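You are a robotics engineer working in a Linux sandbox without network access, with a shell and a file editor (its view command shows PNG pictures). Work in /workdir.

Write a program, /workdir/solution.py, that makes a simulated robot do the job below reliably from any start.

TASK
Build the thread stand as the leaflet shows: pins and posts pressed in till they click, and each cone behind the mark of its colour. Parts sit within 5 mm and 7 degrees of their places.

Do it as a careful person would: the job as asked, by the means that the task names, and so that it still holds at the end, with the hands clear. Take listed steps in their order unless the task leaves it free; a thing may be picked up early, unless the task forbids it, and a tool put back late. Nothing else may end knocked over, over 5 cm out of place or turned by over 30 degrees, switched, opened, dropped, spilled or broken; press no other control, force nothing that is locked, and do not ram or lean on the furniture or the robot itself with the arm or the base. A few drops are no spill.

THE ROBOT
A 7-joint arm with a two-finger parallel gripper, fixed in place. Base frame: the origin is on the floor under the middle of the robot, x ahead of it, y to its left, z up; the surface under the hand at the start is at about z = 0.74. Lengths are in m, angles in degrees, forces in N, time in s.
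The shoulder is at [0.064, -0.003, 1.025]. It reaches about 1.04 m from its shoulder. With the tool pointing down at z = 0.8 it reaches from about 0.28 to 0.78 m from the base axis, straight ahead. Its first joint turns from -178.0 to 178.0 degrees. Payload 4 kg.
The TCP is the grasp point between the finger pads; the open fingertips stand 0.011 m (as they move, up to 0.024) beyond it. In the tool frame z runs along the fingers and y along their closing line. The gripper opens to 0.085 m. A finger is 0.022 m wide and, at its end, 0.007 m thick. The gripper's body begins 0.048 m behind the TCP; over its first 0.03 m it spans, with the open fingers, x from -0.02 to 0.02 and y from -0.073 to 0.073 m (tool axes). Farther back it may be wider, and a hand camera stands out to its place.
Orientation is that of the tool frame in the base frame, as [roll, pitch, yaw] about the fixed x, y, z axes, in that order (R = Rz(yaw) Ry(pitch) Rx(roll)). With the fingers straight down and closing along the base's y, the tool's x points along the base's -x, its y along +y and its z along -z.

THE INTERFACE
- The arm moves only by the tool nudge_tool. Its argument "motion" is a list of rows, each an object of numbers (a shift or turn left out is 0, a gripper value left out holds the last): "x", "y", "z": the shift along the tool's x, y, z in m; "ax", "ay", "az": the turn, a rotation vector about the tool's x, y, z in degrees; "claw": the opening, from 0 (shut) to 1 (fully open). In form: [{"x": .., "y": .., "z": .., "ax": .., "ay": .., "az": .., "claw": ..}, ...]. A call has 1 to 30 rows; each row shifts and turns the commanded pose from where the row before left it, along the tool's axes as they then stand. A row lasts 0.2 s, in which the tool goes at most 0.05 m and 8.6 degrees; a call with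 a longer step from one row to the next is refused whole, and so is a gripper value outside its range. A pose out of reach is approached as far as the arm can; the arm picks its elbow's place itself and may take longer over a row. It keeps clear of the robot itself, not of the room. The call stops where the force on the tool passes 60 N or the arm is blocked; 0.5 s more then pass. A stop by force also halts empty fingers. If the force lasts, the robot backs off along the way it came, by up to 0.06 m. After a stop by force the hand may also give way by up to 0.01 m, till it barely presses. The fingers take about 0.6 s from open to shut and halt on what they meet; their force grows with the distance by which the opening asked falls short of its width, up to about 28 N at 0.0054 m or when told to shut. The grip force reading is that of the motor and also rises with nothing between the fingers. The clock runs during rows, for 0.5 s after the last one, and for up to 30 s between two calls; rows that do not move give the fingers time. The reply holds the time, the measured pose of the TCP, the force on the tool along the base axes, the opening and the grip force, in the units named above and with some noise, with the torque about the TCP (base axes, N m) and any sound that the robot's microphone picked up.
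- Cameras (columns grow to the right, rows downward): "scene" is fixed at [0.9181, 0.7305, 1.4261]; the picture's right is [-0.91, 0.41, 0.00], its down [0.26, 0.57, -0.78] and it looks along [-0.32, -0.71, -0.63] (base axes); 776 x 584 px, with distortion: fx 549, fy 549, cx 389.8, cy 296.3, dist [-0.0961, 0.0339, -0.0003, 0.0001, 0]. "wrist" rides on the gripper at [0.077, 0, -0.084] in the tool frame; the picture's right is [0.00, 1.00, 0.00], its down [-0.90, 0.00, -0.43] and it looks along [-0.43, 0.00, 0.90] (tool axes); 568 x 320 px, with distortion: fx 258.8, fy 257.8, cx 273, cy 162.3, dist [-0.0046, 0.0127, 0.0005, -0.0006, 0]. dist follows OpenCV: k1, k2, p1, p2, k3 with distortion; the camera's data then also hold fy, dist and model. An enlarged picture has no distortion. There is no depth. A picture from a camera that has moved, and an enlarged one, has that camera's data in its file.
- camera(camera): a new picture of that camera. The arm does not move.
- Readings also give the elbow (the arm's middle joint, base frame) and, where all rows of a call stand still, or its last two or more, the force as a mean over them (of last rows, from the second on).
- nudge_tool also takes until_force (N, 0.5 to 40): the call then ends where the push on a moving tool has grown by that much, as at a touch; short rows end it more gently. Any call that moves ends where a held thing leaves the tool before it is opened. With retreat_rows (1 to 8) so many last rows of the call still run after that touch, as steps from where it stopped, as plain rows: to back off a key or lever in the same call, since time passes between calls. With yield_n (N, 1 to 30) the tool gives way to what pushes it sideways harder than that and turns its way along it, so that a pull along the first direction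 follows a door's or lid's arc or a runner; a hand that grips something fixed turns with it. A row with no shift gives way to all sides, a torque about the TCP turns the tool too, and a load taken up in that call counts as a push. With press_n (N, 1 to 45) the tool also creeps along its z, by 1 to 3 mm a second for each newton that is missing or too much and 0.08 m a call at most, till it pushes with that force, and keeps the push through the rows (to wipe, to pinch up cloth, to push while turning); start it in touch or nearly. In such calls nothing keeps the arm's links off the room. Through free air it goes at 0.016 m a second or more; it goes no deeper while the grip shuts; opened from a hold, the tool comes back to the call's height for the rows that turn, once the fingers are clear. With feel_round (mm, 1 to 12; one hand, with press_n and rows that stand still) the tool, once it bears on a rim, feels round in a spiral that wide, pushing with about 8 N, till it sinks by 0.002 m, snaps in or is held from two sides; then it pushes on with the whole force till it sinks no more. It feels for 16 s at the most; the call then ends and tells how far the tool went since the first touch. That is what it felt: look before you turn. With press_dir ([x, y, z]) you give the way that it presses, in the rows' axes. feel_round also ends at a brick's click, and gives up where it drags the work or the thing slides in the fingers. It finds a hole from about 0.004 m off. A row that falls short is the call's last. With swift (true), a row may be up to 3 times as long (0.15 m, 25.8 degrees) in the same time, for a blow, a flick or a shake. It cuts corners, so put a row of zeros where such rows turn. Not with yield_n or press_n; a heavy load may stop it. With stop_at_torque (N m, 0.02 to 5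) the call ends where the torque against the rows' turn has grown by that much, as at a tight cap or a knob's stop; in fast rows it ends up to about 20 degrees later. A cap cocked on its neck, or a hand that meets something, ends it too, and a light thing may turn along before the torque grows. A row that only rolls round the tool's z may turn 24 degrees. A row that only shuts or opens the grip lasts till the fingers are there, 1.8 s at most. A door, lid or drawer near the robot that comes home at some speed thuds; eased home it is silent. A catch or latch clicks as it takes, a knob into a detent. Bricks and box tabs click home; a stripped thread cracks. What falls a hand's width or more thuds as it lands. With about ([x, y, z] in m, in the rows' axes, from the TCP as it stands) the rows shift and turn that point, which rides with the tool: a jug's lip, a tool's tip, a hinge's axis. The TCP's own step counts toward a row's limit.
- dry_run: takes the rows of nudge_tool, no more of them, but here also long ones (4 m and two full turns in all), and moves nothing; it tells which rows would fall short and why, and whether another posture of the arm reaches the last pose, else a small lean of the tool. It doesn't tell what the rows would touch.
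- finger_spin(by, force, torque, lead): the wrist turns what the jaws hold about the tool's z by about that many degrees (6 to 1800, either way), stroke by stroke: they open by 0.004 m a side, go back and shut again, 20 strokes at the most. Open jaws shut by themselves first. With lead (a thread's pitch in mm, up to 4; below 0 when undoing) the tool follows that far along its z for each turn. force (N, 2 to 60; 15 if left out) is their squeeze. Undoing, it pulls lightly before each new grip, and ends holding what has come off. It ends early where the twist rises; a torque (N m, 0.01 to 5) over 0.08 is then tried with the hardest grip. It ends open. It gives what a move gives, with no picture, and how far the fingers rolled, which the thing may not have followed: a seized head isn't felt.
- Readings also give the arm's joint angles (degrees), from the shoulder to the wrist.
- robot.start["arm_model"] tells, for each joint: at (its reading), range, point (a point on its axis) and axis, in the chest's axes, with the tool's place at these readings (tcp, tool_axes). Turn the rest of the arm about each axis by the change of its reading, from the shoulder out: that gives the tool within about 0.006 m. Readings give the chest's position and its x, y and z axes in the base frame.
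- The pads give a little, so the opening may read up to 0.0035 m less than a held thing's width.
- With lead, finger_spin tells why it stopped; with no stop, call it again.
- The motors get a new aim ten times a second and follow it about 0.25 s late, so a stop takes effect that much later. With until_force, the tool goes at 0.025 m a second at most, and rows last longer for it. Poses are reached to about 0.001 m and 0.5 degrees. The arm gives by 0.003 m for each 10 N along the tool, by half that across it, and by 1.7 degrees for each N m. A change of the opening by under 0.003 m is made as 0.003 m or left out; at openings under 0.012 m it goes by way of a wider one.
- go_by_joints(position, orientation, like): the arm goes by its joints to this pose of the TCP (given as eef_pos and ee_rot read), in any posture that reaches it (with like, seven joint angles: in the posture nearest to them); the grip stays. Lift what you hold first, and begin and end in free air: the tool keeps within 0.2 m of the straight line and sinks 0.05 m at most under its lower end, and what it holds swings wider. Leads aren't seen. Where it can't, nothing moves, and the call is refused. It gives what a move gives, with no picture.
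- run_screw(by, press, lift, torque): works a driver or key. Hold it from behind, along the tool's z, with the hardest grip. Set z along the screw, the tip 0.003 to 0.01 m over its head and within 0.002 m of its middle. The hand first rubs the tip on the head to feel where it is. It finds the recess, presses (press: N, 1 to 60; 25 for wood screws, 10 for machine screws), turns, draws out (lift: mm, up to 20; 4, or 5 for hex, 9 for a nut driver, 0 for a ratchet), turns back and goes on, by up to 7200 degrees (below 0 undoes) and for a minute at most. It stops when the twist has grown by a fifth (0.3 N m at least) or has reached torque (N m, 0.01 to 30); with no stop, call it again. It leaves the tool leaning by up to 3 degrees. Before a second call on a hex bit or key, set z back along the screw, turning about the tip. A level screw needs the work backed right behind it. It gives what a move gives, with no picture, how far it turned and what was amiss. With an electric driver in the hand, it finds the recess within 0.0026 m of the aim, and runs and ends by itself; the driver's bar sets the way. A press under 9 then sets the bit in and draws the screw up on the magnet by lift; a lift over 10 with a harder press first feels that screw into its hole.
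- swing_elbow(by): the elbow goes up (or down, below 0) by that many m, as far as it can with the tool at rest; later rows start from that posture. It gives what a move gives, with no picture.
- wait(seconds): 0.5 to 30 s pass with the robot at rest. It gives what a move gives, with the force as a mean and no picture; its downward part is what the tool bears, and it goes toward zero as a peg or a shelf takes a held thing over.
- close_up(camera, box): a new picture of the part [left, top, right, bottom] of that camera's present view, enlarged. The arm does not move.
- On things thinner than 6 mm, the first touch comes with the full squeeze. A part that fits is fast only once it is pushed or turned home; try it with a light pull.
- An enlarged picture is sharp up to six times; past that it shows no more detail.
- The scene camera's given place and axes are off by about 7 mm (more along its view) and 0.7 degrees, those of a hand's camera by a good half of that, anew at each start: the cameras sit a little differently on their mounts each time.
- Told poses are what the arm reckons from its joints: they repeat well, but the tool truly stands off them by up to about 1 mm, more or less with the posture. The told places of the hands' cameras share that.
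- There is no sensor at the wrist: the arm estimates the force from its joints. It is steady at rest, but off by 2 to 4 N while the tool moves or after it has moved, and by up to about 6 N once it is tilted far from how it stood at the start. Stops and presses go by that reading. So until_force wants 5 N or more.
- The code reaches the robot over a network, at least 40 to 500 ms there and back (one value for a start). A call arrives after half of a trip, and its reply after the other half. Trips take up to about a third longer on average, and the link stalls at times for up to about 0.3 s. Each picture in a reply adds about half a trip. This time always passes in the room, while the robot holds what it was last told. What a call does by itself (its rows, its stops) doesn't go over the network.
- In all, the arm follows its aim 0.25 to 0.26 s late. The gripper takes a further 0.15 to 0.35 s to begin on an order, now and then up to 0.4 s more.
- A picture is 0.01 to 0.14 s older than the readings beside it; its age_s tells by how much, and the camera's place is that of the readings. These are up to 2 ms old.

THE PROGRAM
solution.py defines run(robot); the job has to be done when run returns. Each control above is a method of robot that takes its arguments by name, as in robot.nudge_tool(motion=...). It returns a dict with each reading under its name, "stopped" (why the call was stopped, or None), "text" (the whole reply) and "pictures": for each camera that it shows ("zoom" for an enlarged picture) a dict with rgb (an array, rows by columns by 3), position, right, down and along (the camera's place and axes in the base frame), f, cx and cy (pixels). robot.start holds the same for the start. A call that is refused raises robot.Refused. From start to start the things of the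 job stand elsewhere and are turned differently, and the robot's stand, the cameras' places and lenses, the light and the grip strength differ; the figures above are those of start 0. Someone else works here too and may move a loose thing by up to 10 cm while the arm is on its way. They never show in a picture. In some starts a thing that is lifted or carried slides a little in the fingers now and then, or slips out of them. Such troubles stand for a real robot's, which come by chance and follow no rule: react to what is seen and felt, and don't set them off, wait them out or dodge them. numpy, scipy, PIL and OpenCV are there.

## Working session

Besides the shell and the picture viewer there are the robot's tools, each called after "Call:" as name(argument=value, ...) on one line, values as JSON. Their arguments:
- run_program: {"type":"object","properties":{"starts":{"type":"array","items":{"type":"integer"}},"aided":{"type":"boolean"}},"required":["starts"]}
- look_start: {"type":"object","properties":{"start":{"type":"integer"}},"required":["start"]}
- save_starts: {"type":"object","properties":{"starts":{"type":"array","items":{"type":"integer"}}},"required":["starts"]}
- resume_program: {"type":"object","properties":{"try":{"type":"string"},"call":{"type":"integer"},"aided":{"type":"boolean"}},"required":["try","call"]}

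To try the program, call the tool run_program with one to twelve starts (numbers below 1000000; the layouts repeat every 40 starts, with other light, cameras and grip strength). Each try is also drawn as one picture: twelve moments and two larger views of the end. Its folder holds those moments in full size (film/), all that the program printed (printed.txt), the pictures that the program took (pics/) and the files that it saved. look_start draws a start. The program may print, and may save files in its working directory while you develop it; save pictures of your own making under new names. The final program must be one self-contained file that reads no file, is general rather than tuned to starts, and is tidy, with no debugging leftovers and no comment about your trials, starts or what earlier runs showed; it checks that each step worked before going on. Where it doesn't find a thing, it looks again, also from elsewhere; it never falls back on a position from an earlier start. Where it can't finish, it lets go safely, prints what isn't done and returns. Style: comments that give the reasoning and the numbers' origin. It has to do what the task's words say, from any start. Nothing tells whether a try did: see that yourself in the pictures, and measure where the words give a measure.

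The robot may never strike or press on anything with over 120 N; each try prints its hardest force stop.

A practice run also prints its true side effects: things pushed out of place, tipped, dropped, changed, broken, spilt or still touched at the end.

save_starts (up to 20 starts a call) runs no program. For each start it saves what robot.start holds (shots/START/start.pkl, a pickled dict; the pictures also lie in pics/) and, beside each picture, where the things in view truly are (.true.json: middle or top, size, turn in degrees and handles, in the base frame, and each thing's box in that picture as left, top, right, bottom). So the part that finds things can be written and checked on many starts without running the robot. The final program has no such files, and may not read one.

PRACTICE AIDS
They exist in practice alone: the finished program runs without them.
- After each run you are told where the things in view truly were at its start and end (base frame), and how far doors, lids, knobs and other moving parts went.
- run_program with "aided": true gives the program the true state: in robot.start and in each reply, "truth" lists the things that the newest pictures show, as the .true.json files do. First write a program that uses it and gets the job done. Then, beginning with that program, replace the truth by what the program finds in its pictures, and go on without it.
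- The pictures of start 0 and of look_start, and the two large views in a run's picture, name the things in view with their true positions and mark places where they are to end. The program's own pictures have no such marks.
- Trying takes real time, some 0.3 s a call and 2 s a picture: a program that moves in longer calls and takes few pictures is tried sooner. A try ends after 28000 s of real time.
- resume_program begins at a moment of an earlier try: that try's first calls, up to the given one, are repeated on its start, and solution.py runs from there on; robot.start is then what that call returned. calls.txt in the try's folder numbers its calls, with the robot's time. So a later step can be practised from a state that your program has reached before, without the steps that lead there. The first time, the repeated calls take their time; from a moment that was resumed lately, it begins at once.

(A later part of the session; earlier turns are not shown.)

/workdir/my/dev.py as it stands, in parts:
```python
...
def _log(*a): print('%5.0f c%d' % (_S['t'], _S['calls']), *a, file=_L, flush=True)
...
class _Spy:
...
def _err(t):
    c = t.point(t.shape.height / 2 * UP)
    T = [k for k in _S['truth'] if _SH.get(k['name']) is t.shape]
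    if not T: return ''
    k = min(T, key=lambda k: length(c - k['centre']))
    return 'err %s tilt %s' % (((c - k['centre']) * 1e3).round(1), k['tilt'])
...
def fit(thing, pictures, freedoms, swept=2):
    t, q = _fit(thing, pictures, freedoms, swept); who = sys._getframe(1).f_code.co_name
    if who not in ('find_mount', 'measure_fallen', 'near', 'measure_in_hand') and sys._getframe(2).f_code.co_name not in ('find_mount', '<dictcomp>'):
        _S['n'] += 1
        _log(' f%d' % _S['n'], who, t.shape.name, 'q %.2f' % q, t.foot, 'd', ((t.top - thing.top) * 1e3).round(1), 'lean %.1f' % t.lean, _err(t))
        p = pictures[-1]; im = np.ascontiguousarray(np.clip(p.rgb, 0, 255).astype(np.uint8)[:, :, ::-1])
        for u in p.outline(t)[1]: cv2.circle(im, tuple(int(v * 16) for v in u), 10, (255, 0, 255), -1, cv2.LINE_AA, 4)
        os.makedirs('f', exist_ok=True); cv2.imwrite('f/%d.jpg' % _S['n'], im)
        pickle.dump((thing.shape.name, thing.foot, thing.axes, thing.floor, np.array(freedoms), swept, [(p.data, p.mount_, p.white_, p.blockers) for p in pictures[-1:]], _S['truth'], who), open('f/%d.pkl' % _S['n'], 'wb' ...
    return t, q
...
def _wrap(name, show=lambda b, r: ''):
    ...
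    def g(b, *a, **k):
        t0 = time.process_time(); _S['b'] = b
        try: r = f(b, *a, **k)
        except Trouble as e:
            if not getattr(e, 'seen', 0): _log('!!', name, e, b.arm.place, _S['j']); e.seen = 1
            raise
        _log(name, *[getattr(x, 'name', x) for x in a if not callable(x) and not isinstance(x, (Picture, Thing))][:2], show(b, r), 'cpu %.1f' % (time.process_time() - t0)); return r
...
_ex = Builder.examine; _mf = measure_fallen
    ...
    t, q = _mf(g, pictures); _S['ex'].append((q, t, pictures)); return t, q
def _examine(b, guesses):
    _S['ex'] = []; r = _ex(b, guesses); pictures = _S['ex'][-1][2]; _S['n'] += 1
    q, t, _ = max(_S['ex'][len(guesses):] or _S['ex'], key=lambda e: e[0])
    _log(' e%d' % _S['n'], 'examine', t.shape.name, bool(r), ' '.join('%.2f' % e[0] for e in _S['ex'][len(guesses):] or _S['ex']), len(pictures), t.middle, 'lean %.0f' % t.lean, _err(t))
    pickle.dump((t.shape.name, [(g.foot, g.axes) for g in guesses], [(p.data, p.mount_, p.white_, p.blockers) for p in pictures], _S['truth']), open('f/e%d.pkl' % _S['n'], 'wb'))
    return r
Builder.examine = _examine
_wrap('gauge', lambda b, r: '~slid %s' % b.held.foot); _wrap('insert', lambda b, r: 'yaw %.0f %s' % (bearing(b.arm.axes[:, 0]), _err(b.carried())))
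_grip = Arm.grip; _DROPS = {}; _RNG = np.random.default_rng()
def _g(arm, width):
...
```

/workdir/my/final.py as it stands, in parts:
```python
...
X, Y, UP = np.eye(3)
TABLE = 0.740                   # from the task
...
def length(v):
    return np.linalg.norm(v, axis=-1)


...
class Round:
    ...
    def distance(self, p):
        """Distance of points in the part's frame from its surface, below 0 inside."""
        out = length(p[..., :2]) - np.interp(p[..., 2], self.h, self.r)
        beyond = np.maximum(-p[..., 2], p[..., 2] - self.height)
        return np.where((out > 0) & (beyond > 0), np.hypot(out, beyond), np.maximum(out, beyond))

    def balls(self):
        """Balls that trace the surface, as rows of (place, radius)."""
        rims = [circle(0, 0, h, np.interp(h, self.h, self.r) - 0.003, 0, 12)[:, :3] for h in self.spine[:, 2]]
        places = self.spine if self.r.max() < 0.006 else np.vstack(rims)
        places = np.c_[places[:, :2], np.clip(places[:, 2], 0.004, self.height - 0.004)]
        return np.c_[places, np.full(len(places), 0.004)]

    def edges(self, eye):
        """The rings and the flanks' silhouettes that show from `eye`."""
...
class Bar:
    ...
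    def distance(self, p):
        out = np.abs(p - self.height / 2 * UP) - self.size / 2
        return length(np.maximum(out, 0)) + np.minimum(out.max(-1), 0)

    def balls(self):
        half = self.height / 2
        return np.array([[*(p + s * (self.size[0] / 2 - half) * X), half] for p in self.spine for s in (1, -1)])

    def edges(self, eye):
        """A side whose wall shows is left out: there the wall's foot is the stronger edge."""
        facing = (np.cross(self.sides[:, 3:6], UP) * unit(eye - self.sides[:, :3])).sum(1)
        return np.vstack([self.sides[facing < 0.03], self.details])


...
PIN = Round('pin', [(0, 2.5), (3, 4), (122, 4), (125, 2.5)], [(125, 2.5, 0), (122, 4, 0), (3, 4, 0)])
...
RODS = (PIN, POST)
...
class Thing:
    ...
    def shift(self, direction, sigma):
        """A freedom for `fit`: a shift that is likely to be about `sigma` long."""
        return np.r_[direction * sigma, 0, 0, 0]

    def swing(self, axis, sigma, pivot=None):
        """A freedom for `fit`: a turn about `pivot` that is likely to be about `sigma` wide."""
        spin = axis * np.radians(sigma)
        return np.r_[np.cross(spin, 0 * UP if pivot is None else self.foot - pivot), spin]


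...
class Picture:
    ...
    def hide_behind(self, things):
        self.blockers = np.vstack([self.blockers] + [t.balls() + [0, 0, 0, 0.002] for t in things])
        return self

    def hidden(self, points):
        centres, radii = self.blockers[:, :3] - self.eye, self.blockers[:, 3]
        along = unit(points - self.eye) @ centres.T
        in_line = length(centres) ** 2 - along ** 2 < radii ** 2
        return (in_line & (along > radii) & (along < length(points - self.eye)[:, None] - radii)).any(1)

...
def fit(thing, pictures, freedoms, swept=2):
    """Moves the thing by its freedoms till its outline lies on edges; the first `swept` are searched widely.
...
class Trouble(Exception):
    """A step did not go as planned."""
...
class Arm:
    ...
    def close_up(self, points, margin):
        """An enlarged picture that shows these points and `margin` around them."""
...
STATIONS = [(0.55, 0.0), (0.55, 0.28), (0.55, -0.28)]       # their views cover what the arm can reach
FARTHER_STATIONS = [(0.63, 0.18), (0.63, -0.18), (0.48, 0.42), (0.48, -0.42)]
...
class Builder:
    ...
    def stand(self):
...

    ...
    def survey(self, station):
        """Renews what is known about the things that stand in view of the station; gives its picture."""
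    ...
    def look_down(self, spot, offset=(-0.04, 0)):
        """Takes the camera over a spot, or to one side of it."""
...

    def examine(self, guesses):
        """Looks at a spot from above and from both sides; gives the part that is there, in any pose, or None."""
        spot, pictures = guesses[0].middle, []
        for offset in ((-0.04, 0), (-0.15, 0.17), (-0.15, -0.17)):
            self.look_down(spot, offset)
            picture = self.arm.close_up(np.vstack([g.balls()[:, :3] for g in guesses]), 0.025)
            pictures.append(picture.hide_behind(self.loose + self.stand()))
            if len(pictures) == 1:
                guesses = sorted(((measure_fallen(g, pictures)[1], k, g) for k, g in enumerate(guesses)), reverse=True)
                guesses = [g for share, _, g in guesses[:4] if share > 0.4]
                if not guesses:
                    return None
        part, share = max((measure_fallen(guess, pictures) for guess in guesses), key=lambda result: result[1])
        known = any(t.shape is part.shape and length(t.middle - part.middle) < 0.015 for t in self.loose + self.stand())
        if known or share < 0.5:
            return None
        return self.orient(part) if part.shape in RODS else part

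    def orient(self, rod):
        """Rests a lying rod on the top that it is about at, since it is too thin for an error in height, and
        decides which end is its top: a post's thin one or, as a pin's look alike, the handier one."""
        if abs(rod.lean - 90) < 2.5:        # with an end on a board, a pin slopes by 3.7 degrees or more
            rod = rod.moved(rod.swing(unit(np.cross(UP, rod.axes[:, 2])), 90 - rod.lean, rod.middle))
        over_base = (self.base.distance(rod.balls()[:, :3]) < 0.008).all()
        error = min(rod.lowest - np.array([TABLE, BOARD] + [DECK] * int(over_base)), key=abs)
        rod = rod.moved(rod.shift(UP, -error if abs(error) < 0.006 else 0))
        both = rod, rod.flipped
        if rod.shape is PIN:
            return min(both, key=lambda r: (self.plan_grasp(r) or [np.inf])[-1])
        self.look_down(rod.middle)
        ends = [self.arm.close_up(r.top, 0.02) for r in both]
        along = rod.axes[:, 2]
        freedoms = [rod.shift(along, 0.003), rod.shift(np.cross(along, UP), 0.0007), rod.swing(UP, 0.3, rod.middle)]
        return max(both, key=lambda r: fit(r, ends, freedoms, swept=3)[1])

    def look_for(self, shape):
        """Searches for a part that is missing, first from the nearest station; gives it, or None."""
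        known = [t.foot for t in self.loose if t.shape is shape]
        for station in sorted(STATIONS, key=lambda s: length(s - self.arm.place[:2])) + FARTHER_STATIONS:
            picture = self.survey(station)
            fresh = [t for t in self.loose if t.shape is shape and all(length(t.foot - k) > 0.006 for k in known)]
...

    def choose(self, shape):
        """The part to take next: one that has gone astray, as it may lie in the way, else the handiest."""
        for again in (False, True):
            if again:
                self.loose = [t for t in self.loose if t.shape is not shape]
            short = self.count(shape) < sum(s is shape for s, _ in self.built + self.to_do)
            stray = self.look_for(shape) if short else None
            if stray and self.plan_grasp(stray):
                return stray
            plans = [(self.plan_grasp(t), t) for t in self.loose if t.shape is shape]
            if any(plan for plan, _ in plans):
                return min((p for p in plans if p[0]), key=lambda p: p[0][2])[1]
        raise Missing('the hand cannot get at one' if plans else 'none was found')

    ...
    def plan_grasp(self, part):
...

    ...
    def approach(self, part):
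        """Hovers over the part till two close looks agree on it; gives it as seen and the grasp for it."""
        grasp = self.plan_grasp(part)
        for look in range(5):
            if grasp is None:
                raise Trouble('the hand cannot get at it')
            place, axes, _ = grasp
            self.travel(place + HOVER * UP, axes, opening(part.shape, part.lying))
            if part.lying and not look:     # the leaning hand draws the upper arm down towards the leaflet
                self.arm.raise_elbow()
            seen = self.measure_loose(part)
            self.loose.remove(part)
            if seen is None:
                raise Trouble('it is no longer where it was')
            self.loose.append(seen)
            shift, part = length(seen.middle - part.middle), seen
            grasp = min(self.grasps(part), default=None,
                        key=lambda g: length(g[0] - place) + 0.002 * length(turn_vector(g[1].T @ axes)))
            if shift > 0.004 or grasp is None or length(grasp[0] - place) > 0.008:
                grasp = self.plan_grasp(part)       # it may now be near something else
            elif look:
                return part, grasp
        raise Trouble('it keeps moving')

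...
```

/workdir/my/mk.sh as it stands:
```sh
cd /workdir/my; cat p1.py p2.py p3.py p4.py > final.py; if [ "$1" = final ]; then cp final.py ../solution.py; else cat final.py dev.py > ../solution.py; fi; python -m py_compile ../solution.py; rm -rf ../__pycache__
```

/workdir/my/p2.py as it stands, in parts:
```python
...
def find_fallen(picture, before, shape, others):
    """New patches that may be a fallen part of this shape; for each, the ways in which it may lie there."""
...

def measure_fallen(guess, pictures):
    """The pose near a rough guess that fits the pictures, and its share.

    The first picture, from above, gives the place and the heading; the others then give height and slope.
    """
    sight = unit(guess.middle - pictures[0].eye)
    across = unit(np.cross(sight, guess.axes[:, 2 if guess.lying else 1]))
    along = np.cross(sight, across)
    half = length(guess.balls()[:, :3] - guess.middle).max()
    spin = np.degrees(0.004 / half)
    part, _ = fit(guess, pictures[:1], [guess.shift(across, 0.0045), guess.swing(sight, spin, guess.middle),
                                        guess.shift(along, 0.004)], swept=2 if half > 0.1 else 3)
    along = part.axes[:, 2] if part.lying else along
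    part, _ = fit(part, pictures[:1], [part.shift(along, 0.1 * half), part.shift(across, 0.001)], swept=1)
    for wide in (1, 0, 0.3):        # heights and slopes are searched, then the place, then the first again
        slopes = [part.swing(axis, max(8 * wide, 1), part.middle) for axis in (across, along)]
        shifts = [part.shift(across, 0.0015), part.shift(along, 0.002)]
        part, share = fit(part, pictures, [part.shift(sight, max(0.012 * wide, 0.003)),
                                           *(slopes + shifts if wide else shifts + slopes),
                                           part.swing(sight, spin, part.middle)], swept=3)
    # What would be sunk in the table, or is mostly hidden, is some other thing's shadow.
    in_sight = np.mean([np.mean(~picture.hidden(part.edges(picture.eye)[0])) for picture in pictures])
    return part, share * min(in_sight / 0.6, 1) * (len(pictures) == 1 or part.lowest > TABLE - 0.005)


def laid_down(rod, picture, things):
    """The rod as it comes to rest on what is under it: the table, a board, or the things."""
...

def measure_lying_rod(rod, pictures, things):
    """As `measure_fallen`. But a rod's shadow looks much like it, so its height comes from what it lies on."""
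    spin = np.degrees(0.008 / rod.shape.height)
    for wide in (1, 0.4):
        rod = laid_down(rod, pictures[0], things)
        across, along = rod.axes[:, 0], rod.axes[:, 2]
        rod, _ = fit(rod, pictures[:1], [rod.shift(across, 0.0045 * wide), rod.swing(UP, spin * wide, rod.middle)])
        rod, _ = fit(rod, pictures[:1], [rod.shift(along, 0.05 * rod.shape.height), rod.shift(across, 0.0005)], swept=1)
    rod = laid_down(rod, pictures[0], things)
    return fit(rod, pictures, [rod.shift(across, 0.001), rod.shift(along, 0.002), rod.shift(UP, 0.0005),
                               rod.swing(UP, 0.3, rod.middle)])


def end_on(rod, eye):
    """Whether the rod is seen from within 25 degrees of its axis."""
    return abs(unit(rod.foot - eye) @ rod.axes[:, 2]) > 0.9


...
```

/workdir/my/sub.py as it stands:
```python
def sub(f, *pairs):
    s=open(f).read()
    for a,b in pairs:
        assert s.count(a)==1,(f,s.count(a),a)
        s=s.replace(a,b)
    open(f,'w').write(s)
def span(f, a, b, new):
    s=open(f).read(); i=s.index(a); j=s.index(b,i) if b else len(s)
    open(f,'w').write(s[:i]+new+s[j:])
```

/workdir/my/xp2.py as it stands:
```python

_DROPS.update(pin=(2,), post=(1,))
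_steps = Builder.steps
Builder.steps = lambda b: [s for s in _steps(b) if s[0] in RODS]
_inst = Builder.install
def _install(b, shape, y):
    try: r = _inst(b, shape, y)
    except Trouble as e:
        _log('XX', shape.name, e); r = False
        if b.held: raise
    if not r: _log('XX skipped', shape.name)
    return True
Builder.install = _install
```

```bash
cd /workdir/my; cat > ed15.py <<'E'
from sub import sub as _s, span
sub = lambda f, a, b: _s(f, (a, b))
span('p2.py', 'def measure_lying_rod(', 'def end_on(', '''def measure_lying_rod(rod, picture, things):
    """As `measure_fallen`, from above alone: from the side, a rod's shadow is too easily taken for it."""
    span = rod.shape.height
    for wide in (1, 0.4):
        rod = laid_down(rod, picture, things)
        across, along = rod.axes[:, 0], rod.axes[:, 2]
        rod, _ = fit(rod, [picture], [rod.shift(across, 0.0045 * wide), rod.swing(UP, 0.5 * wide / span, rod.middle)])
        rod, share = fit(rod, [picture], [rod.shift(along, 0.15 * wide * span), rod.shift(across, 0.0005),
                                          rod.swing(UP, 0.2, rod.middle)], swept=1)
    return laid_down(rod, picture, things), share * in_sight(rod, [picture])


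''')
sub('p2.py', '''    # What would be sunk in the table, or is mostly hidden, is some other thing's shadow.
    in_sight = np.mean([np.mean(~picture.hidden(part.edges(picture.eye)[0])) for picture in pictures])
    return part, share * min(in_sight / 0.6, 1) * (len(pictures) == 1 or part.lowest > TABLE - 0.005)
''', '''    sunk = len(pictures) > 1 and part.lowest < TABLE - 0.005        # then it is some other thing's shadow
    return part, 0 if sunk else share * in_sight(part, pictures)
''')
sub('p2.py', '''def measure_fallen(guess''', '''def in_sight(part, pictures):
    """Less than 1 for a part that is mostly hidden, since a few edges fit almost anywhere."""
    return min(np.mean([np.mean(~picture.hidden(part.edges(picture.eye)[0])) for picture in pictures]) / 0.6, 1)


def measure_fallen(guess''')
sub('p2.py', '''    half = length(guess.balls()[:, :3] - guess.middle).max()
    spin = np.degrees(0.004 / half)
''', '''    half = length(guess.balls()[:, :3] - guess.middle).max()
    spin = np.degrees(0.004 / half)
''')
span('p4.py', '    def examine(self, guesses):', '    def choose(self', '''    def examine(self, guesses):
        """Looks at a spot from above and from both sides; gives the pose that fits best there, and its share."""
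        spot, pictures = guesses[0].middle, []
        for offset in ((-0.04, 0), (-0.15, 0.17), (-0.15, -0.17)):
            self.look_down(spot, offset)
            picture = self.arm.close_up(np.vstack([g.balls()[:, :3] for g in guesses]), 0.025)
            pictures.append(picture.hide_behind(self.loose + self.stand()))
            if len(pictures) == 1:
                guesses = sorted(((measure_fallen(g, pictures)[1], k, g) for k, g in enumerate(guesses)), reverse=True)
                guesses = [g for share, _, g in guesses[:4] if share > 0.4]
                if not guesses:
                    return None, 0
        return max((measure_fallen(guess, pictures) for guess in guesses), key=lambda result: result[1])

    def examine_rod(self, rod):
        """The same for a lying rod. Its top is a post's thin end or, as a pin's ends look alike, the handier one."""
        things = self.loose + self.stand()
        for margin in (0.07, 0.025):        # only a part of it may have been spotted
            self.look_down(rod.middle)
            picture = self.arm.close_up(rod.balls()[:, :3], margin).hide_behind(things)
            rod, share = measure_lying_rod(rod, picture, things + [self.base])
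            if share < 0.35:
                return None, 0
        both = rod, rod.flipped
        if rod.shape is PIN:
            return min(both, key=lambda r: (self.plan_grasp(r) or [np.inf])[-1]), share
        ends = [self.arm.close_up(r.top, 0.02) for r in both]
        freedoms = [rod.shift(rod.axes[:, 2], 0.008), rod.shift(rod.axes[:, 0], 0.0007), rod.swing(UP, 0.3, rod.middle)]
        return max((fit(r, ends, freedoms, swept=3) for r in both), key=lambda result: result[1])[0], share

    def sightings(self, shape):
        """What may be a missing part, each with its share; the search begins at the nearest station."""
        known = [t.foot for t in self.loose if t.shape is shape]
        for station in sorted(STATIONS, key=lambda s: length(s - self.arm.place[:2])) + FARTHER_STATIONS:
            picture = self.survey(station)
            fresh = [t for t in self.loose if t.shape is shape and all(length(t.foot - k) > 0.006 for k in known)]
            self.loose = [t for t in self.loose if t not in fresh]
            for part in fresh:
                yield (part, 1) if shape in RODS else self.examine([part])
            if station in self.views:
                for guesses in find_fallen(picture, self.views[station], shape, self.loose + self.stand()):
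                    yield self.examine_rod(guesses[0]) if shape in RODS else self.examine(guesses)

    def look_for(self, shape):
        """Searches for a part till one shows clearly, else gives the likeliest, or None."""
        best, most = None, 0.45
        for part, share in self.sightings(shape):
            if part is None or any(t.shape is shape and length(t.middle - part.middle) < 0.015
                                   for t in self.loose + self.stand()):
                continue
            share -= 0.05 * sum(part.distance(place) < 0.03 for place, _ in self.failed)    # nothing was there before
            if share > most:
                best, most = part, share
            if most > 0.65:
                break
        self.loose += [best] if best else []
        return best

''')
sub('p4.py', """            if seen is None:
                raise Trouble('it is no longer where it was')
""", """            if seen is None:
                self.failed.append((place, axes))
                raise Trouble('it is no longer where it was')
""")
span('dev.py', 'def _examine(b, guesses):', "_wrap('gauge'", '''def _examine(b, guesses):
    _S['ex'] = []; r = _ex(b, guesses); pictures = _S['ex'][-1][2]; _S['n'] += 1
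    q, t, _ = max(_S['ex'][len(guesses):] or _S['ex'], key=lambda e: e[0])
    _log(' e%d' % _S['n'], 'examine', t.shape.name, bool(r[1] > .45), ' '.join('%.2f' % e[0] for e in _S['ex'][len(guesses):] or _S['ex']), len(pictures), t.middle, 'lean %.0f' % t.lean, _err(t))
    pickle.dump((t.shape.name, [(g.foot, g.axes) for g in guesses], [(p.data, p.mount_, p.white_, p.blockers) for p in pictures], _S['truth']), open('f/e%d.pkl' % _S['n'], 'wb'))
    return r
Builder.examine = _examine
_wrap('examine_rod', lambda b, r: r[0] and '%s %.2f %s lean %.0f %s' % (r[1] > .45, r[1], r[0].middle, r[0].lean, _err(r[0])))
''')
sub('dev.py', "'measure_fallen', 'near'", "'measure_fallen', 'measure_lying_rod', 'near'")
E
python ed15.py; sh mk.sh; cat xp2.py >> ../solution.py; python smoke.py; grep -n 'orient\|PIN: \[(\|POST: \[(' final.py
```

```text
Stopped, because the base was not found. Not in place: everything.
531:FALLEN = {PIN: [('thin', 6, 120, [90])],
532:          POST: [('thin', 7, 220, [90])],
877:        self.read(self.call('go_by_joints', position=[0.58, 0, z], orientation=list(angles),
```

```bash
cd /workdir/my; cat > ed16.py <<'E'
from sub import sub as _s, span
sub = lambda f, a, b: _s(f, (a, b))
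sub('p4.py', """        freedoms = [rod.shift(rod.axes[:, 2], 0.008), rod.shift(rod.axes[:, 0], 0.0007), rod.swing(UP, 0.3, rod.middle)]
        return max((fit(r, ends, freedoms, swept=3) for r in both), key=lambda result: result[1])[0], share
""", """        shifts = [rod.shift(rod.axes[:, 2], 0.008), rod.shift(rod.axes[:, 0], 0.0007)]
        fits = [fit(r, ends, shifts + [r.swing(UP, 0.3, r.middle)]) for r in both]
        return max(fits, key=lambda result: result[1])[0], share
""")
E
python ed16.py; sh mk.sh; cat xp2.py >> ../solution.py; python smoke.py
```

```text
Stopped, because the base was not found. Not in place: everything.
```

Call:
run_program(starts=[2,5,7,9], aided=true)

```text
start 2: the program ran to its end; ended at 478 s after 310 calls; force stops 0; side effects: none; picture: runs/034_start2/film.png
truly, at the start (base frame, m): thread stand base middle [0.75, -0.01, 0.751], turned 90.0 degrees; felted saucer middle [0.75, -0.225, 0.753], turned 90.0 degrees; cone holder middle [0.75, 0.247, 0.768], turned 90.0 degrees; red overlocker cone middle [0.66, 0.327, 0.803], turned 90.0 degrees; felted saucer middle [0.66, -0.225, 0.753], turned 90.0 degrees; cone holder middle [0.66, 0.247, 0.768], turned 90.0 degrees; yellow overlocker cone middle [0.57, 0.327, 0.803], turned 90.0 degrees; felted saucer middle [0.57, -0.225, 0.753], turned 90.0 degrees; cone holder middle [0.57, 0.247, 0.768], turned 90.0 degrees; blue overlocker cone middle [0.75, 0.327, 0.803], turned 90.0 degrees; thread guide middle [0.66, -0.365, 0.761], turned 180.0 degrees; spool pin middle [0.75, 0.187, 0.81], turned 90.0 degrees; spool pin middle [0.66, 0.187, 0.81], turned 90.0 degrees; spool pin middle [0.57, 0.187, 0.81], turned 90.0 degrees; tall post middle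 [0.69, -0.305, 0.864], turned 90.0 degrees; tall post middle [0.59, -0.305, 0.864], turned 90.0 degrees
truly, at the end (base frame, m): thread stand base middle [0.685, -0.01, 0.751], turned 90.0 degrees; felted saucer middle [0.75, -0.225, 0.753], turned 90.0 degrees; cone holder middle [0.75, 0.247, 0.768], turned 90.0 degrees; red overlocker cone middle [0.66, 0.327, 0.803], turned 90.0 degrees; felted saucer middle [0.66, -0.225, 0.753], turned 90.0 degrees; cone holder middle [0.66, 0.247, 0.768], turned 90.0 degrees; yellow overlocker cone middle [0.57, 0.327, 0.803], turned 90.0 degrees; felted saucer middle [0.57, -0.225, 0.753], turned 90.0 degrees; cone holder middle [0.57, 0.247, 0.768], turned 90.0 degrees; blue overlocker cone middle [0.75, 0.327, 0.803], turned 90.0 degrees; thread guide middle [0.66, -0.365, 0.761], turned 180.0 degrees; spool pin middle [0.681, -0.01, 0.811], turned 35.0 degrees; spool pin middle [0.681, 0.068, 0.811], turned 75.0 degrees; spool pin middle [0.68, -0.088, 0.812], turned 75.0 degrees; tall post middle [0.68, -0.145, 0.865], turned 120.0 degrees; tall post middle [0.681, 0.125, 0.865], turned 116.0 degrees
The thread stand is built.

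start 5: the program ran to its end; ended at 378 s after 230 calls; force stops 0; side effects: none; picture: runs/034_start5/film.png
truly, at the start (base frame, m): thread stand base middle [0.75, -0.01, 0.751], turned 90.0 degrees; felted saucer middle [0.75, -0.225, 0.753], turned 90.0 degrees; cone holder middle [0.75, 0.247, 0.768], turned 90.0 degrees; red overlocker cone middle [0.66, 0.327, 0.803], turned 90.0 degrees; felted saucer middle [0.66, -0.225, 0.753], turned 90.0 degrees; cone holder middle [0.66, 0.247, 0.768], turned 90.0 degrees; yellow overlocker cone middle [0.57, 0.327, 0.803], turned 90.0 degrees; felted saucer middle [0.57, -0.225, 0.753], turned 90.0 degrees; cone holder middle [0.57, 0.247, 0.768], turned 90.0 degrees; blue overlocker cone middle [0.75, 0.327, 0.803], turned 90.0 degrees; thread guide middle [0.66, -0.365, 0.761], turned 180.0 degrees; spool pin middle [0.75, 0.187, 0.81], turned 90.0 degrees; spool pin middle [0.66, 0.187, 0.81], turned 90.0 degrees; spool pin middle [0.57, 0.187, 0.81], turned 90.0 degrees; tall post middle [0.69, -0.305, 0.864], turned 90.0 degrees; tall post middle [0.59, -0.305, 0.864], turned 90.0 degrees
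truly, at the end (base frame, m): thread stand base middle [0.689, -0.01, 0.751], turned 90.0 degrees; felted saucer middle [0.75, -0.225, 0.753], turned 90.0 degrees; cone holder middle [0.751, 0.247, 0.768], turned 91.0 degrees; red overlocker cone middle [0.66, 0.327, 0.803], turned 90.0 degrees; felted saucer middle [0.66, -0.225, 0.753], turned 90.0 degrees; cone holder middle [0.66, 0.247, 0.768], turned 90.0 degrees; yellow overlocker cone middle [0.57, 0.327, 0.803], turned 90.0 degrees; felted saucer middle [0.57, -0.225, 0.753], turned 90.0 degrees; cone holder middle [0.595, 0.203, 0.768], turned 91.0 degrees; blue overlocker cone middle [0.75, 0.327, 0.803], turned 90.0 degrees; thread guide middle [0.66, -0.365, 0.761], turned 180.0 degrees; spool pin middle [0.685, -0.01, 0.811], turned 83.0 degrees; spool pin middle [0.685, 0.068, 0.811], turned 75.0 degrees; spool pin middle [0.685, -0.088, 0.811], turned 75.0 degrees; tall post middle [0.685, 0.125, 0.865], turned 120.0 degrees; tall post middle [0.678, 0.188, 0.762], turned -11.0 degrees
The thread stand is built.

start 7: the program ran to its end; ended at 965 s after 689 calls; force stops 0; side effects: none; picture: runs/034_start7/film.png
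truly, at the start (base frame, m): thread stand base middle [0.75, -0.01, 0.751], turned 90.0 degrees; felted saucer middle [0.75, -0.225, 0.753], turned 90.0 degrees; cone holder middle [0.749, 0.254, 0.768], turned 92.0 degrees; red overlocker cone middle [0.656, 0.332, 0.803], turned 92.0 degrees; felted saucer middle [0.66, -0.225, 0.753], turned 90.0 degrees; cone holder middle [0.659, 0.252, 0.768], turned 92.0 degrees; yellow overlocker cone middle [0.566, 0.329, 0.803], turned 92.0 degrees; felted saucer middle [0.57, -0.225, 0.753], turned 90.0 degrees; cone holder middle [0.569, 0.249, 0.768], turned 92.0 degrees; blue overlocker cone middle [0.746, 0.334, 0.803], turned 92.0 degrees; thread guide middle [0.66, -0.365, 0.761], turned 180.0 degrees; spool pin middle [0.751, 0.194, 0.81], turned 92.0 degrees; spool pin middle [0.661, 0.192, 0.81], turned 92.0 degrees; spool pin middle [0.571, 0.189, 0.81], turned 92.0 degrees; tall post middle [0.69, -0.305, 0.864], turned 90.0 degrees; tall post middle [0.59, -0.305, 0.864], turned 90.0 degrees
truly, at the end (base frame, m): thread stand base middle [0.69, -0.01, 0.751], turned 90.0 degrees; felted saucer middle [0.75, -0.225, 0.753], turned 90.0 degrees; cone holder middle [0.749, 0.254, 0.768], turned 92.0 degrees; red overlocker cone middle [0.656, 0.331, 0.803], turned 92.0 degrees; felted saucer middle [0.66, -0.225, 0.753], turned 90.0 degrees; cone holder middle [0.659, 0.251, 0.768], turned 92.0 degrees; yellow overlocker cone middle [0.566, 0.328, 0.803], turned 92.0 degrees; felted saucer middle [0.57, -0.225, 0.753], turned 90.0 degrees; cone holder middle [0.569, 0.248, 0.768], turned 92.0 degrees; blue overlocker cone middle [0.746, 0.334, 0.803], turned 92.0 degrees; thread guide middle [0.66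, -0.365, 0.761], turned 180.0 degrees; spool pin middle [0.686, 0.068, 0.811], turned 76.0 degrees; spool pin middle [0.686, -0.088, 0.811], turned 156.0 degrees; spool pin middle [0.686, -0.01, 0.81], turned 77.0 degrees; tall post middle [0.686, -0.145, 0.865], turned 120.0 degrees; tall post middle [0.685, 0.125, 0.865], turned 115.0 degrees
The thread stand is built.

start 9: the program ran to its end; ended at 741 s after 529 calls; force stops 0; side effects: none; picture: runs/034_start9/film.png
truly, at the start (base frame, m): thread stand base middle [0.75, -0.01, 0.751], turned 90.0 degrees; felted saucer middle [0.75, -0.225, 0.753], turned 90.0 degrees; cone holder middle [0.75, 0.247, 0.768], turned 90.0 degrees; red overlocker cone middle [0.66, 0.327, 0.803], turned 90.0 degrees; felted saucer middle [0.66, -0.225, 0.753], turned 90.0 degrees; cone holder middle [0.66, 0.247, 0.768], turned 90.0 degrees; yellow overlocker cone middle [0.57, 0.327, 0.803], turned 90.0 degrees; felted saucer middle [0.57, -0.225, 0.753], turned 90.0 degrees; cone holder middle [0.57, 0.247, 0.768], turned 90.0 degrees; blue overlocker cone middle [0.75, 0.327, 0.803], turned 90.0 degrees; thread guide middle [0.66, -0.365, 0.761], turned 180.0 degrees; spool pin middle [0.75, 0.187, 0.81], turned 90.0 degrees; spool pin middle [0.66, 0.187, 0.81], turned 90.0 degrees; spool pin middle [0.57, 0.187, 0.81], turned 90.0 degrees; tall post middle [0.69, -0.305, 0.864], turned 90.0 degrees; tall post middle [0.59, -0.305, 0.864], turned 90.0 degrees
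truly, at the end (base frame, m): thread stand base middle [0.685, -0.01, 0.751], turned 90.0 degrees; felted saucer middle [0.75, -0.225, 0.753], turned 90.0 degrees; cone holder middle [0.75, 0.247, 0.768], turned 90.0 degrees; red overlocker cone middle [0.66, 0.327, 0.803], turned 90.0 degrees; felted saucer middle [0.663, -0.224, 0.753], turned 92.0 degrees; cone holder middle [0.66, 0.247, 0.768], turned 90.0 degrees; yellow overlocker cone middle [0.57, 0.327, 0.803], turned 90.0 degrees; felted saucer middle [0.568, -0.226, 0.753], turned 90.0 degrees; cone holder middle [0.57, 0.247, 0.768], turned 90.0 degrees; blue overlocker cone middle [0.75, 0.327, 0.803], turned 90.0 degrees; thread guide middle [0.66, -0.365, 0.761], turned 180.0 degrees; spool pin middle [0.681, -0.01, 0.811], turned -75.0 degrees; spool pin middle [0.681, 0.068, 0.81], turned 75.0 degrees; spool pin middle [0.681, -0.088, 0.811], turned 75.0 degrees; tall post middle [0.69, -0.305, 0.864], turned 90.0 degrees; tall post middle [0.592, -0.006, 0.745], turned 180.0 degrees
Stopped, because the post could not be put in place. Not in place: post, post.
```

```bash
cd /workdir/my; for s in 2 5 7 9; do echo == $s; grep -a '!!\|examine.* True\|put_down\| take \|INJECTED\|XX\|look_for' /workdir/runs/034_start$s/log.txt | grep -av 'snap\|take True yaw 15 t0 15\|t0 20\|slipped\|look_for [a-z]* \[' | cut -c1-160 | sed 's/ cpu.*//; s/  \. INJECTED.*tool/DROP/' | head -32; done
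```

```text
== 2
  144 c88  DROP  [0.6632, -0.0109, 0.9082] F [0.4, 2.1, 1.1] w 0.0
  161 c100 examine_rod True 0.50 [ 0.7452 -0.3582  0.767 ] lean 90 err [ -21.8 -270.2   10. ] tilt 103
  166 c104 examine_rod True 0.50 [ 0.5738 -0.3582  0.767 ] lean 90 err [-193.2 -270.2   10. ] tilt 103
  170 c108 examine_rod True 0.49 [ 0.6035 -0.3583  0.767 ] lean 90 err [-163.5 -270.3   10. ] tilt 103
  180 c114 examine_rod True 0.75 [ 0.7695 -0.0843  0.7566] lean 78 err [ 2.5  3.7 -0.4] tilt 103
  195 c123 take True yaw 16 t0 -45 w 0.0080 [-22.2, 53.3, -14.1, 83.2, -22.7, 16.6, 53.2]
  244 c158 !! insert it does not click [ 0.6624 -0.0166  0.8477] [-19.0, 62.1, 6.0, 57.4, -46.1, 84.8, -52.8]
  267 c167 put_down (array([ 0.574 , -0.0098,  0.7442]), 90, 0, [2.0, 10.1, 2.6, 81.5, -0.6, 63.4, 0.7])
  284 c177 take True yaw 90 t0 -45 w 0.0077 [-29.9, 57.8, -11.8, 81.4, -34.6, 65.2, 133.4]
  388 c246  DROP  [0.589, -0.3044, 1.0141] F [0.3, 2.6, -0.1] w 0.0
== 5
  153 c86  DROP  [0.7497, 0.1878, 0.9444] F [-0.8, 3.4, 0.1] w 0.0
  279 c164  DROP  [0.6593, 0.0908, 1.0174] F [-2.1, 0.9, 0.5] w 0.0
  303 c184 examine_rod True 0.77 [0.6772 0.188  0.7631] lean 95 err [-0.8 -0.   1.1] tilt 95
  373 c229 examine_rod True 0.80 [0.6773 0.1881 0.7631] lean 95 err [-0.7  0.1  1.1] tilt 95
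  373 c229 XX skipped post
== 7
  124 c84  DROP  [0.66, 0.1881, 0.9977] F [0.7, -0.6, 0.7] w 0.0
  137 c96 examine_rod True 0.51 [0.6373 0.2527 0.7596] lean 83 err [ 3.3 -0.3 -2.4] tilt 100
  141 c100 examine_rod True 0.56 [0.6375 0.2522 0.7596] lean 83 err [ 3.5 -0.8 -2.4] tilt 100
  145 c104 examine_rod True 0.56 [0.6346 0.2495 0.7601] lean 97 err [ 0.6 -3.5 -1.9] tilt 100
  158 c116 examine_rod True 0.55 [0.6373 0.2454 0.7601] lean 97 err [ 3.3 -7.6 -1.9] tilt 100
  162 c120 examine_rod True 0.57 [0.6474 0.2392 0.767 ] lean 90 err [ 13.4 -13.8   5. ] tilt 100
  166 c124 examine_rod True 0.56 [0.6363 0.2472 0.7601] lean 97 err [ 2.3 -5.8 -1.9] tilt 100
  182 c133 examine_rod True 0.66 [ 0.5875 -0.6582  0.752 ] lean 90 err [ -98.5 -725.2  -59. ] tilt 0
  193 c140 !! take the fingers did not close on it [ 0.5688 -0.6575  0.7697] [-60.8, 66.3, -12.5, 66.6, 11.5, 3.6, 4.1]
  217 c159 examine_rod True 0.55 [0.6373 0.2526 0.7596] lean 83 err [ 3.3 -0.4 -2.4] tilt 100
  241 c176 examine_rod True 0.60 [0.6373 0.2522 0.7596] lean 83 err [ 3.3 -0.8 -2.4] tilt 100
  245 c180 examine_rod True 0.53 [0.6345 0.2498 0.76  ] lean 97 err [ 0.5 -3.2 -2. ] tilt 100
  249 c184 examine_rod True 0.58 [0.6375 0.2528 0.7596] lean 83 err [ 3.5 -0.2 -2.4] tilt 100
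  328 c246 examine_rod True 0.53 [ 0.5931 -0.3551  0.752 ] lean 90 err [ -92.9 -345.1  -59. ] tilt 0
  338 c252 examine_rod True 0.56 [0.6377 0.2428 0.76  ] lean 97 err [  3.7 -10.2  -2. ] tilt 100
  360 c268 examine_rod True 0.53 [0.6399 0.2555 0.7654] lean 78 err [5.9 2.5 3.4] tilt 100
  364 c272 examine_rod True 0.51 [0.6383 0.2493 0.7601] lean 83 err [ 4.3 -3.7 -1.9] tilt 100
  408 c301 take False yaw -65 t0 -110 w 0.0076 [24.9, 56.5, 12.2, 62.0, -25.1, 65.7, -72.2]
  428 c311 put_down (array([ 0.5991, -0.0127,  0.7441]), 90, 0, [0.9, 10.2, 1.0, 81.4, 0.1, 63.4, 0.0])
  445 c322 take True yaw -90 t0 -45 w 0.0076 [32.4, 59.8, 20.0, 76.5, 27.3, 64.5, -125.3]
  602 c451 examine_rod True 0.85 [ 0.6835 -0.0817  0.766 ] lean 90 err [-1.5 -1.7  0. ] tilt 90
  617 c460 take True yaw 32 t0 -45 w 0.0076 [-38.3, 49.7, -20.2, 101.0, -75.4, 23.1, 129.1]
  682 c502  DROP  [0.6465, 0.0347, 1.016] F [0.2, 0.5, -0.8] w 0.0
  697 c519 examine_rod True 0.74 [0.626  0.1313 0.7509] lean 87 err [-1.  -1.7  0.9] tilt 87
  711 c528 take False yaw 37 t0 90 w 0.0096 [24.0, 48.0, 22.3, 84.6, -23.3, 49.6, 42.9]
  737 c539 put_down (array([ 0.5968, -0.0115,  0.7442]), 90, 0, [0.8, 10.2, 1.0, 81.4, -0.1, 63.5, 0.0])
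  752 c547 !! take the fingers did not close on it [ 0.5996 -0.0235  0.7637] [-27.0, 64.2, -5.5, 72.4, -38.0, 70.1, 136.2]
  770 c567 examine_rod True 0.67 [0.5347 0.0219 0.745 ] lean 90 err [-2.3 12.9  0. ] tilt 90
  789 c577 take True yaw -87 t0 -45 w 0.0096 [34.5, 53.9, 10.0, 90.2, 36.9, 62.6, -138.9]
  837 c611 !! insert it does not click [0.6625 0.1434 0.9299] [28.3, 61.3, -12.2, 44.3, 50.4, 97.7, 60.0]
  869 c623 put_down (array([ 0.5806, -0.0112,  0.7443]), 90, 0, [-1.5, 10.4, -1.7, 81.1, 0.4, 63.6, -0.3])
  884 c632 take True yaw 92 t0 -45 w 0.0096 [-30.0, 59.6, -10.5, 76.3, -33.3, 69.4, 133.5]
== 9
  131 c83  DROP  [0.701, 0.0724, 1.0048] F [-0.9, -0.6, -1.9] w 0.0
  147 c98 examine_rod True 0.48 [ 0.6882 -0.3579  0.767 ] lean 90 err [ -10.8 -409.9    1. ] tilt 90
  156 c104 examine_rod True 0.95 [0.699  0.0527 0.766 ] lean 90 err [0.  0.7 0. ] tilt 90
  178 c117 take True yaw 70 t0 -45 w 0.0076 [-27.0, 58.6, -17.2, 75.0, -39.0, 53.3, 114.0]
  284 c193  DROP  [0.5968, -0.2689, 1.0161] F [-0.2, -2.1, -0.5] w 0.0
  296 c206 examine_rod True 0.75 [ 0.604  -0.1453  0.7512] lean 87 err [ 0.  -0.3  1.2] tilt 93
  313 c215 take False yaw 107 t0 -90 w 0.0095 [-15.1, 48.3, -2.2, 80.4, 5.7, 50.1, 117.6]
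  344 c226 put_down (array([ 0.596 , -0.01  ,  0.7442]), 90, 0, [1.9, 10.3, 2.7, 81.1, -1.0, 63.8, 0.8])
  361 c237 take True yaw -90 t0 -45 w 0.0101 [32.2, 59.6, 19.4, 77.1, 28.1, 64.5, -126.4]
  413 c272 !! insert it does not click [0.6585 0.1487 0.9139] [30.9, 61.4, -5.8, 46.0, 45.0, 94.5, 59.8]
  445 c284 put_down (array([ 0.5947, -0.0083,  0.7446]), 90, 0, [-0.4, 10.4, -0.1, 81.0, -0.2, 63.7, 0.1])
  462 c294 take True yaw 90 t0 -45 w 0.0095 [-26.3, 59.7, -5.1, 74.8, -38.1, 71.2, 134.4]
  590 c405 !! insert it does not find its way in [0.68   0.1453 0.9029] [36.8, 64.1, 17.5, 42.0, 26.0, 89.1, 69.0]
  677 c480 !! gauge its foot does not meet the deck [0.658  0.1482 0.8656] [38.0, 63.2, 14.5, 51.2, 28.3, 83.2, 63.1]
  687 c489 !! gauge its foot does not meet the deck [0.6578 0.1474 0.8662] [37.7, 63.2, 14.0, 51.0, 28.7, 83.5, 63.0]
  697 c498 !! gauge its foot does not meet the deck [0.6579 0.1487 0.8663] [37.9, 63.4, 13.7, 50.8, 29.3, 83.8, 62.4]
  707 c507 !! gauge its foot does not meet the deck [0.6581 0.149  0.8667] [38.0, 63.2, 14.4, 50.8, 28.3, 83.6, 63.2]
  718 c516 !! gauge its foot does not meet the deck [0.6589 0.1484 0.8671] [38.0, 63.3, 14.2, 50.9, 29.0, 83.5, 62.7]
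  719 c517 !! install the post could not be put in place [0.659  0.1484 0.9081] [37.8, 60.5, 14.2, 49.0, 29.4, 87.1, 65.4]
  719 c517 XX post the post could not be put in place
```

```bash
cd /workdir/my; awk '$1>=355 && $1<=500' /workdir/runs/034_start9/log.txt | grep -av ' f[0-9]* ' | cut -c1-150 | head -30; echo; awk '$1>=785 && $1<=840' /workdir/runs/034_start7/log.txt | grep -av ' f[0-9]* ' | cut -c1-150; echo;  awk '$1>=737 && $1<=753' /workdir/runs/034_start7/log.txt | cut -c1-170
```

```text
  357 c233    . touch  [0.5984, 0.0002, 0.7649] F [-0.8, 0.1, -0.5] w 0.0241
  361 c237  h80 held post q 0.62 [-0.  -0.5 -0.1] twist 0.1  err [ 0.1  1.1 -1. ] tilt 90
  361 c237 take True yaw -90 t0 -45 w 0.0101 [32.2, 59.6, 19.4, 77.1, 28.1, 64.5, -126.4] cpu 0.6
  376 c244  h83 held post q 0.69 [0.2 0.  0. ] twist 0.1  err [-0.6 -1.   0.6] tilt 180
  382 c247    . touch  [0.6595, 0.1484, 0.8902] F [1.0, -1.5, 0.1] w 0.0101
  383 c248    . touch  [0.6591, 0.1494, 0.8903] F [-0.4, -1.2, 1.5] w 0.0101
  385 c250  h84 held post q 0.55 [0.2 0.  0.1] twist 0.2  err [-0.2 -1.2  1.1] tilt 179
  385 c250 gauge 0.135 ~slid [ 0.0748 -0.0005  0.1066] cpu 0.1
  393 c256    . touch  [0.677, 0.1485, 0.8762] F [-1.7, -1.9, -0.2] w 0.0101
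  410 c269    . touch  [0.6594, 0.1483, 0.8844] F [-1.2, -0.8, -1.9] w 0.0095
  411 c270    . touch  [0.659, 0.1487, 0.8844] F [-0.2, -1.7, -1.1] w 0.0095
  413 c272  h85 held post q 0.57 [ 0.1 -0.  -0. ] twist 0.1  err [-0.2 -1.2 -6. ] tilt 180
  413 c272 gauge 0.135 ~slid [ 0.0705 -0.0006  0.1025] cpu 0.1
  413 c272 !! insert it does not click [0.6585 0.1487 0.9139] [30.9, 61.4, -5.8, 46.0, 45.0, 94.5, 59.8]
  429 c278  h86 held post q 0.62 [-0.1 -0.3  0.1] twist 0.1  err [ 0.6  0.7 -1.2] tilt 90
  433 c279    . touch  [0.5939, -0.0021, 0.7657] F [-0.6, -2.8, 0.0] w 0.0095
  445 c284 put_down (array([ 0.5947, -0.0083,  0.7446]), 90, 0, [-0.4, 10.4, -0.1, 81.0, -0.2, 63.7, 0.1]) cpu 0.6
  462 c294  h89 held post q 0.64 [-0.   0.  -0.1] twist 0.0  err [0.2 3.2 0.1] tilt 90
  462 c294 take True yaw 90 t0 -45 w 0.0095 [-26.3, 59.7, -5.1, 74.8, -38.1, 71.2, 134.4] cpu 0.5
  471 c300  h92 held post q 0.68 [ 0.1  0.  -0. ] twist 0.1  err [-0.3 -0.2 -2.9] tilt 0
  477 c303    . touch  [0.6589, 0.1471, 0.8871] F [-0.9, 1.6, -0.1] w 0.0095
  478 c304    . touch  [0.6591, 0.1473, 0.8871] F [0.0, -1.4, 0.1] w 0.0095
  480 c306  h93 held post q 0.79 [ 0.1 -0.6 -0. ] twist 0.1  err [-0.4 -0.7 -2.8] tilt 1
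  480 c306 gauge 0.135 ~slid [ 0.0729 -0.0005  0.1038] cpu 0.1
  488 c312    . touch  [0.6771, 0.1469, 0.8871] F [-0.6, -1.7, -1.0] w 0.0095
  489 c314  h94 held post q 0.55 [ 0. -0. -0.] twist 0.0  err [-0.1 -1.2  0.1] tilt 1
  495 c319    . touch  [0.6779, 0.1478, 0.8871] F [-0.8, -1.2, -0.7] w 0.0095
  497 c321  h95 held post q 0.53 [ 0.1 -0.2 -0. ] twist 0.0  err [-0.4 -0.6 -0.2] tilt 1

  785 c573    . touch  [0.5342, 0.0344, 0.7649] F [-1.1, -0.2, 0.6] w 0.0241
  789 c577  h251 held post q 0.75 [-0.   0.7 -0.1] twist 0.0  err [-1.9 13.4 -0.2] tilt 90
  789 c577 take True yaw -87 t0 -45 w 0.0096 [34.5, 53.9, 10.0, 90.2, 36.9, 62.6, -138.9] cpu 0.5
  804 c584  h254 held post q 0.73 [0.1 0.2 0.1] twist 0.1  err [ 1.1 -0.8 14.4] tilt 180
  808 c587    . touch  [0.6637, 0.1432, 0.9047] F [-1.0, -0.3, -0.4] w 0.0096
  809 c588    . touch  [0.6639, 0.1429, 0.9048] F [-0.6, -0.7, -0.7] w 0.0096
  811 c590  h255 held post q 0.43 [ 0.  -0.8  0. ] twist 0.1 ~slid err [ 0.8 -1.  14.3] tilt 179
  811 c590 gauge 0.135 ~slid [0.0861 0.0009 0.1158] cpu 0.1
  819 c596    . touch  [0.6828, 0.1437, 0.8906] F [-1.0, -0.7, -0.1] w 0.0096
  834 c608    . touch  [0.6629, 0.1432, 0.9002] F [-1.2, -0.6, -0.3] w 0.0096
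  836 c609    . touch  [0.6629, 0.1432, 0.9002] F [-1.0, -0.7, -1.2] w 0.0096
  837 c611  h256 held post q 0.44 [ 0.  -0.5 -0. ] twist 0.0 ~slid err [ 0.5 -1.4 -4.4] tilt 179
  837 c611 gauge 0.135 ~slid [0.0829 0.0009 0.1126] cpu 0.1
  837 c611 !! insert it does not click [0.6625 0.1434 0.9299] [28.3, 61.3, -12.2, 44.3, 50.4, 97.7, 60.0]

  737 c539 put_down (array([ 0.5968, -0.0115,  0.7442]), 90, 0, [0.8, 10.2, 1.0, 81.4, -0.1, 63.5, 0.0]) cpu 0.5
  745 c543  f228 measure_loose post q 0.82 [0.5988 0.1053 0.744 ] d [ 4.6  0.3 -0.1] lean 89.9 err [-0.  -0.2 -0.8] tilt 90
  746 c545  f229 measure_loose post q 0.77 [0.5989 0.1051 0.744 ] d [ 0.1 -0.2 -0.1] lean 89.9 err [ 0.1 -0.4 -0.9] tilt 90
  750 c546    ~moved tall post [0.537 0.009 0.745] tilt 90 tcp [ 0.5999 -0.0217  0.8261]
  752 c547 !! take the fingers did not close on it [ 0.5996 -0.0235  0.7637] [-27.0, 64.2, -5.5, 72.4, -38.0, 70.1, 136.2]
```

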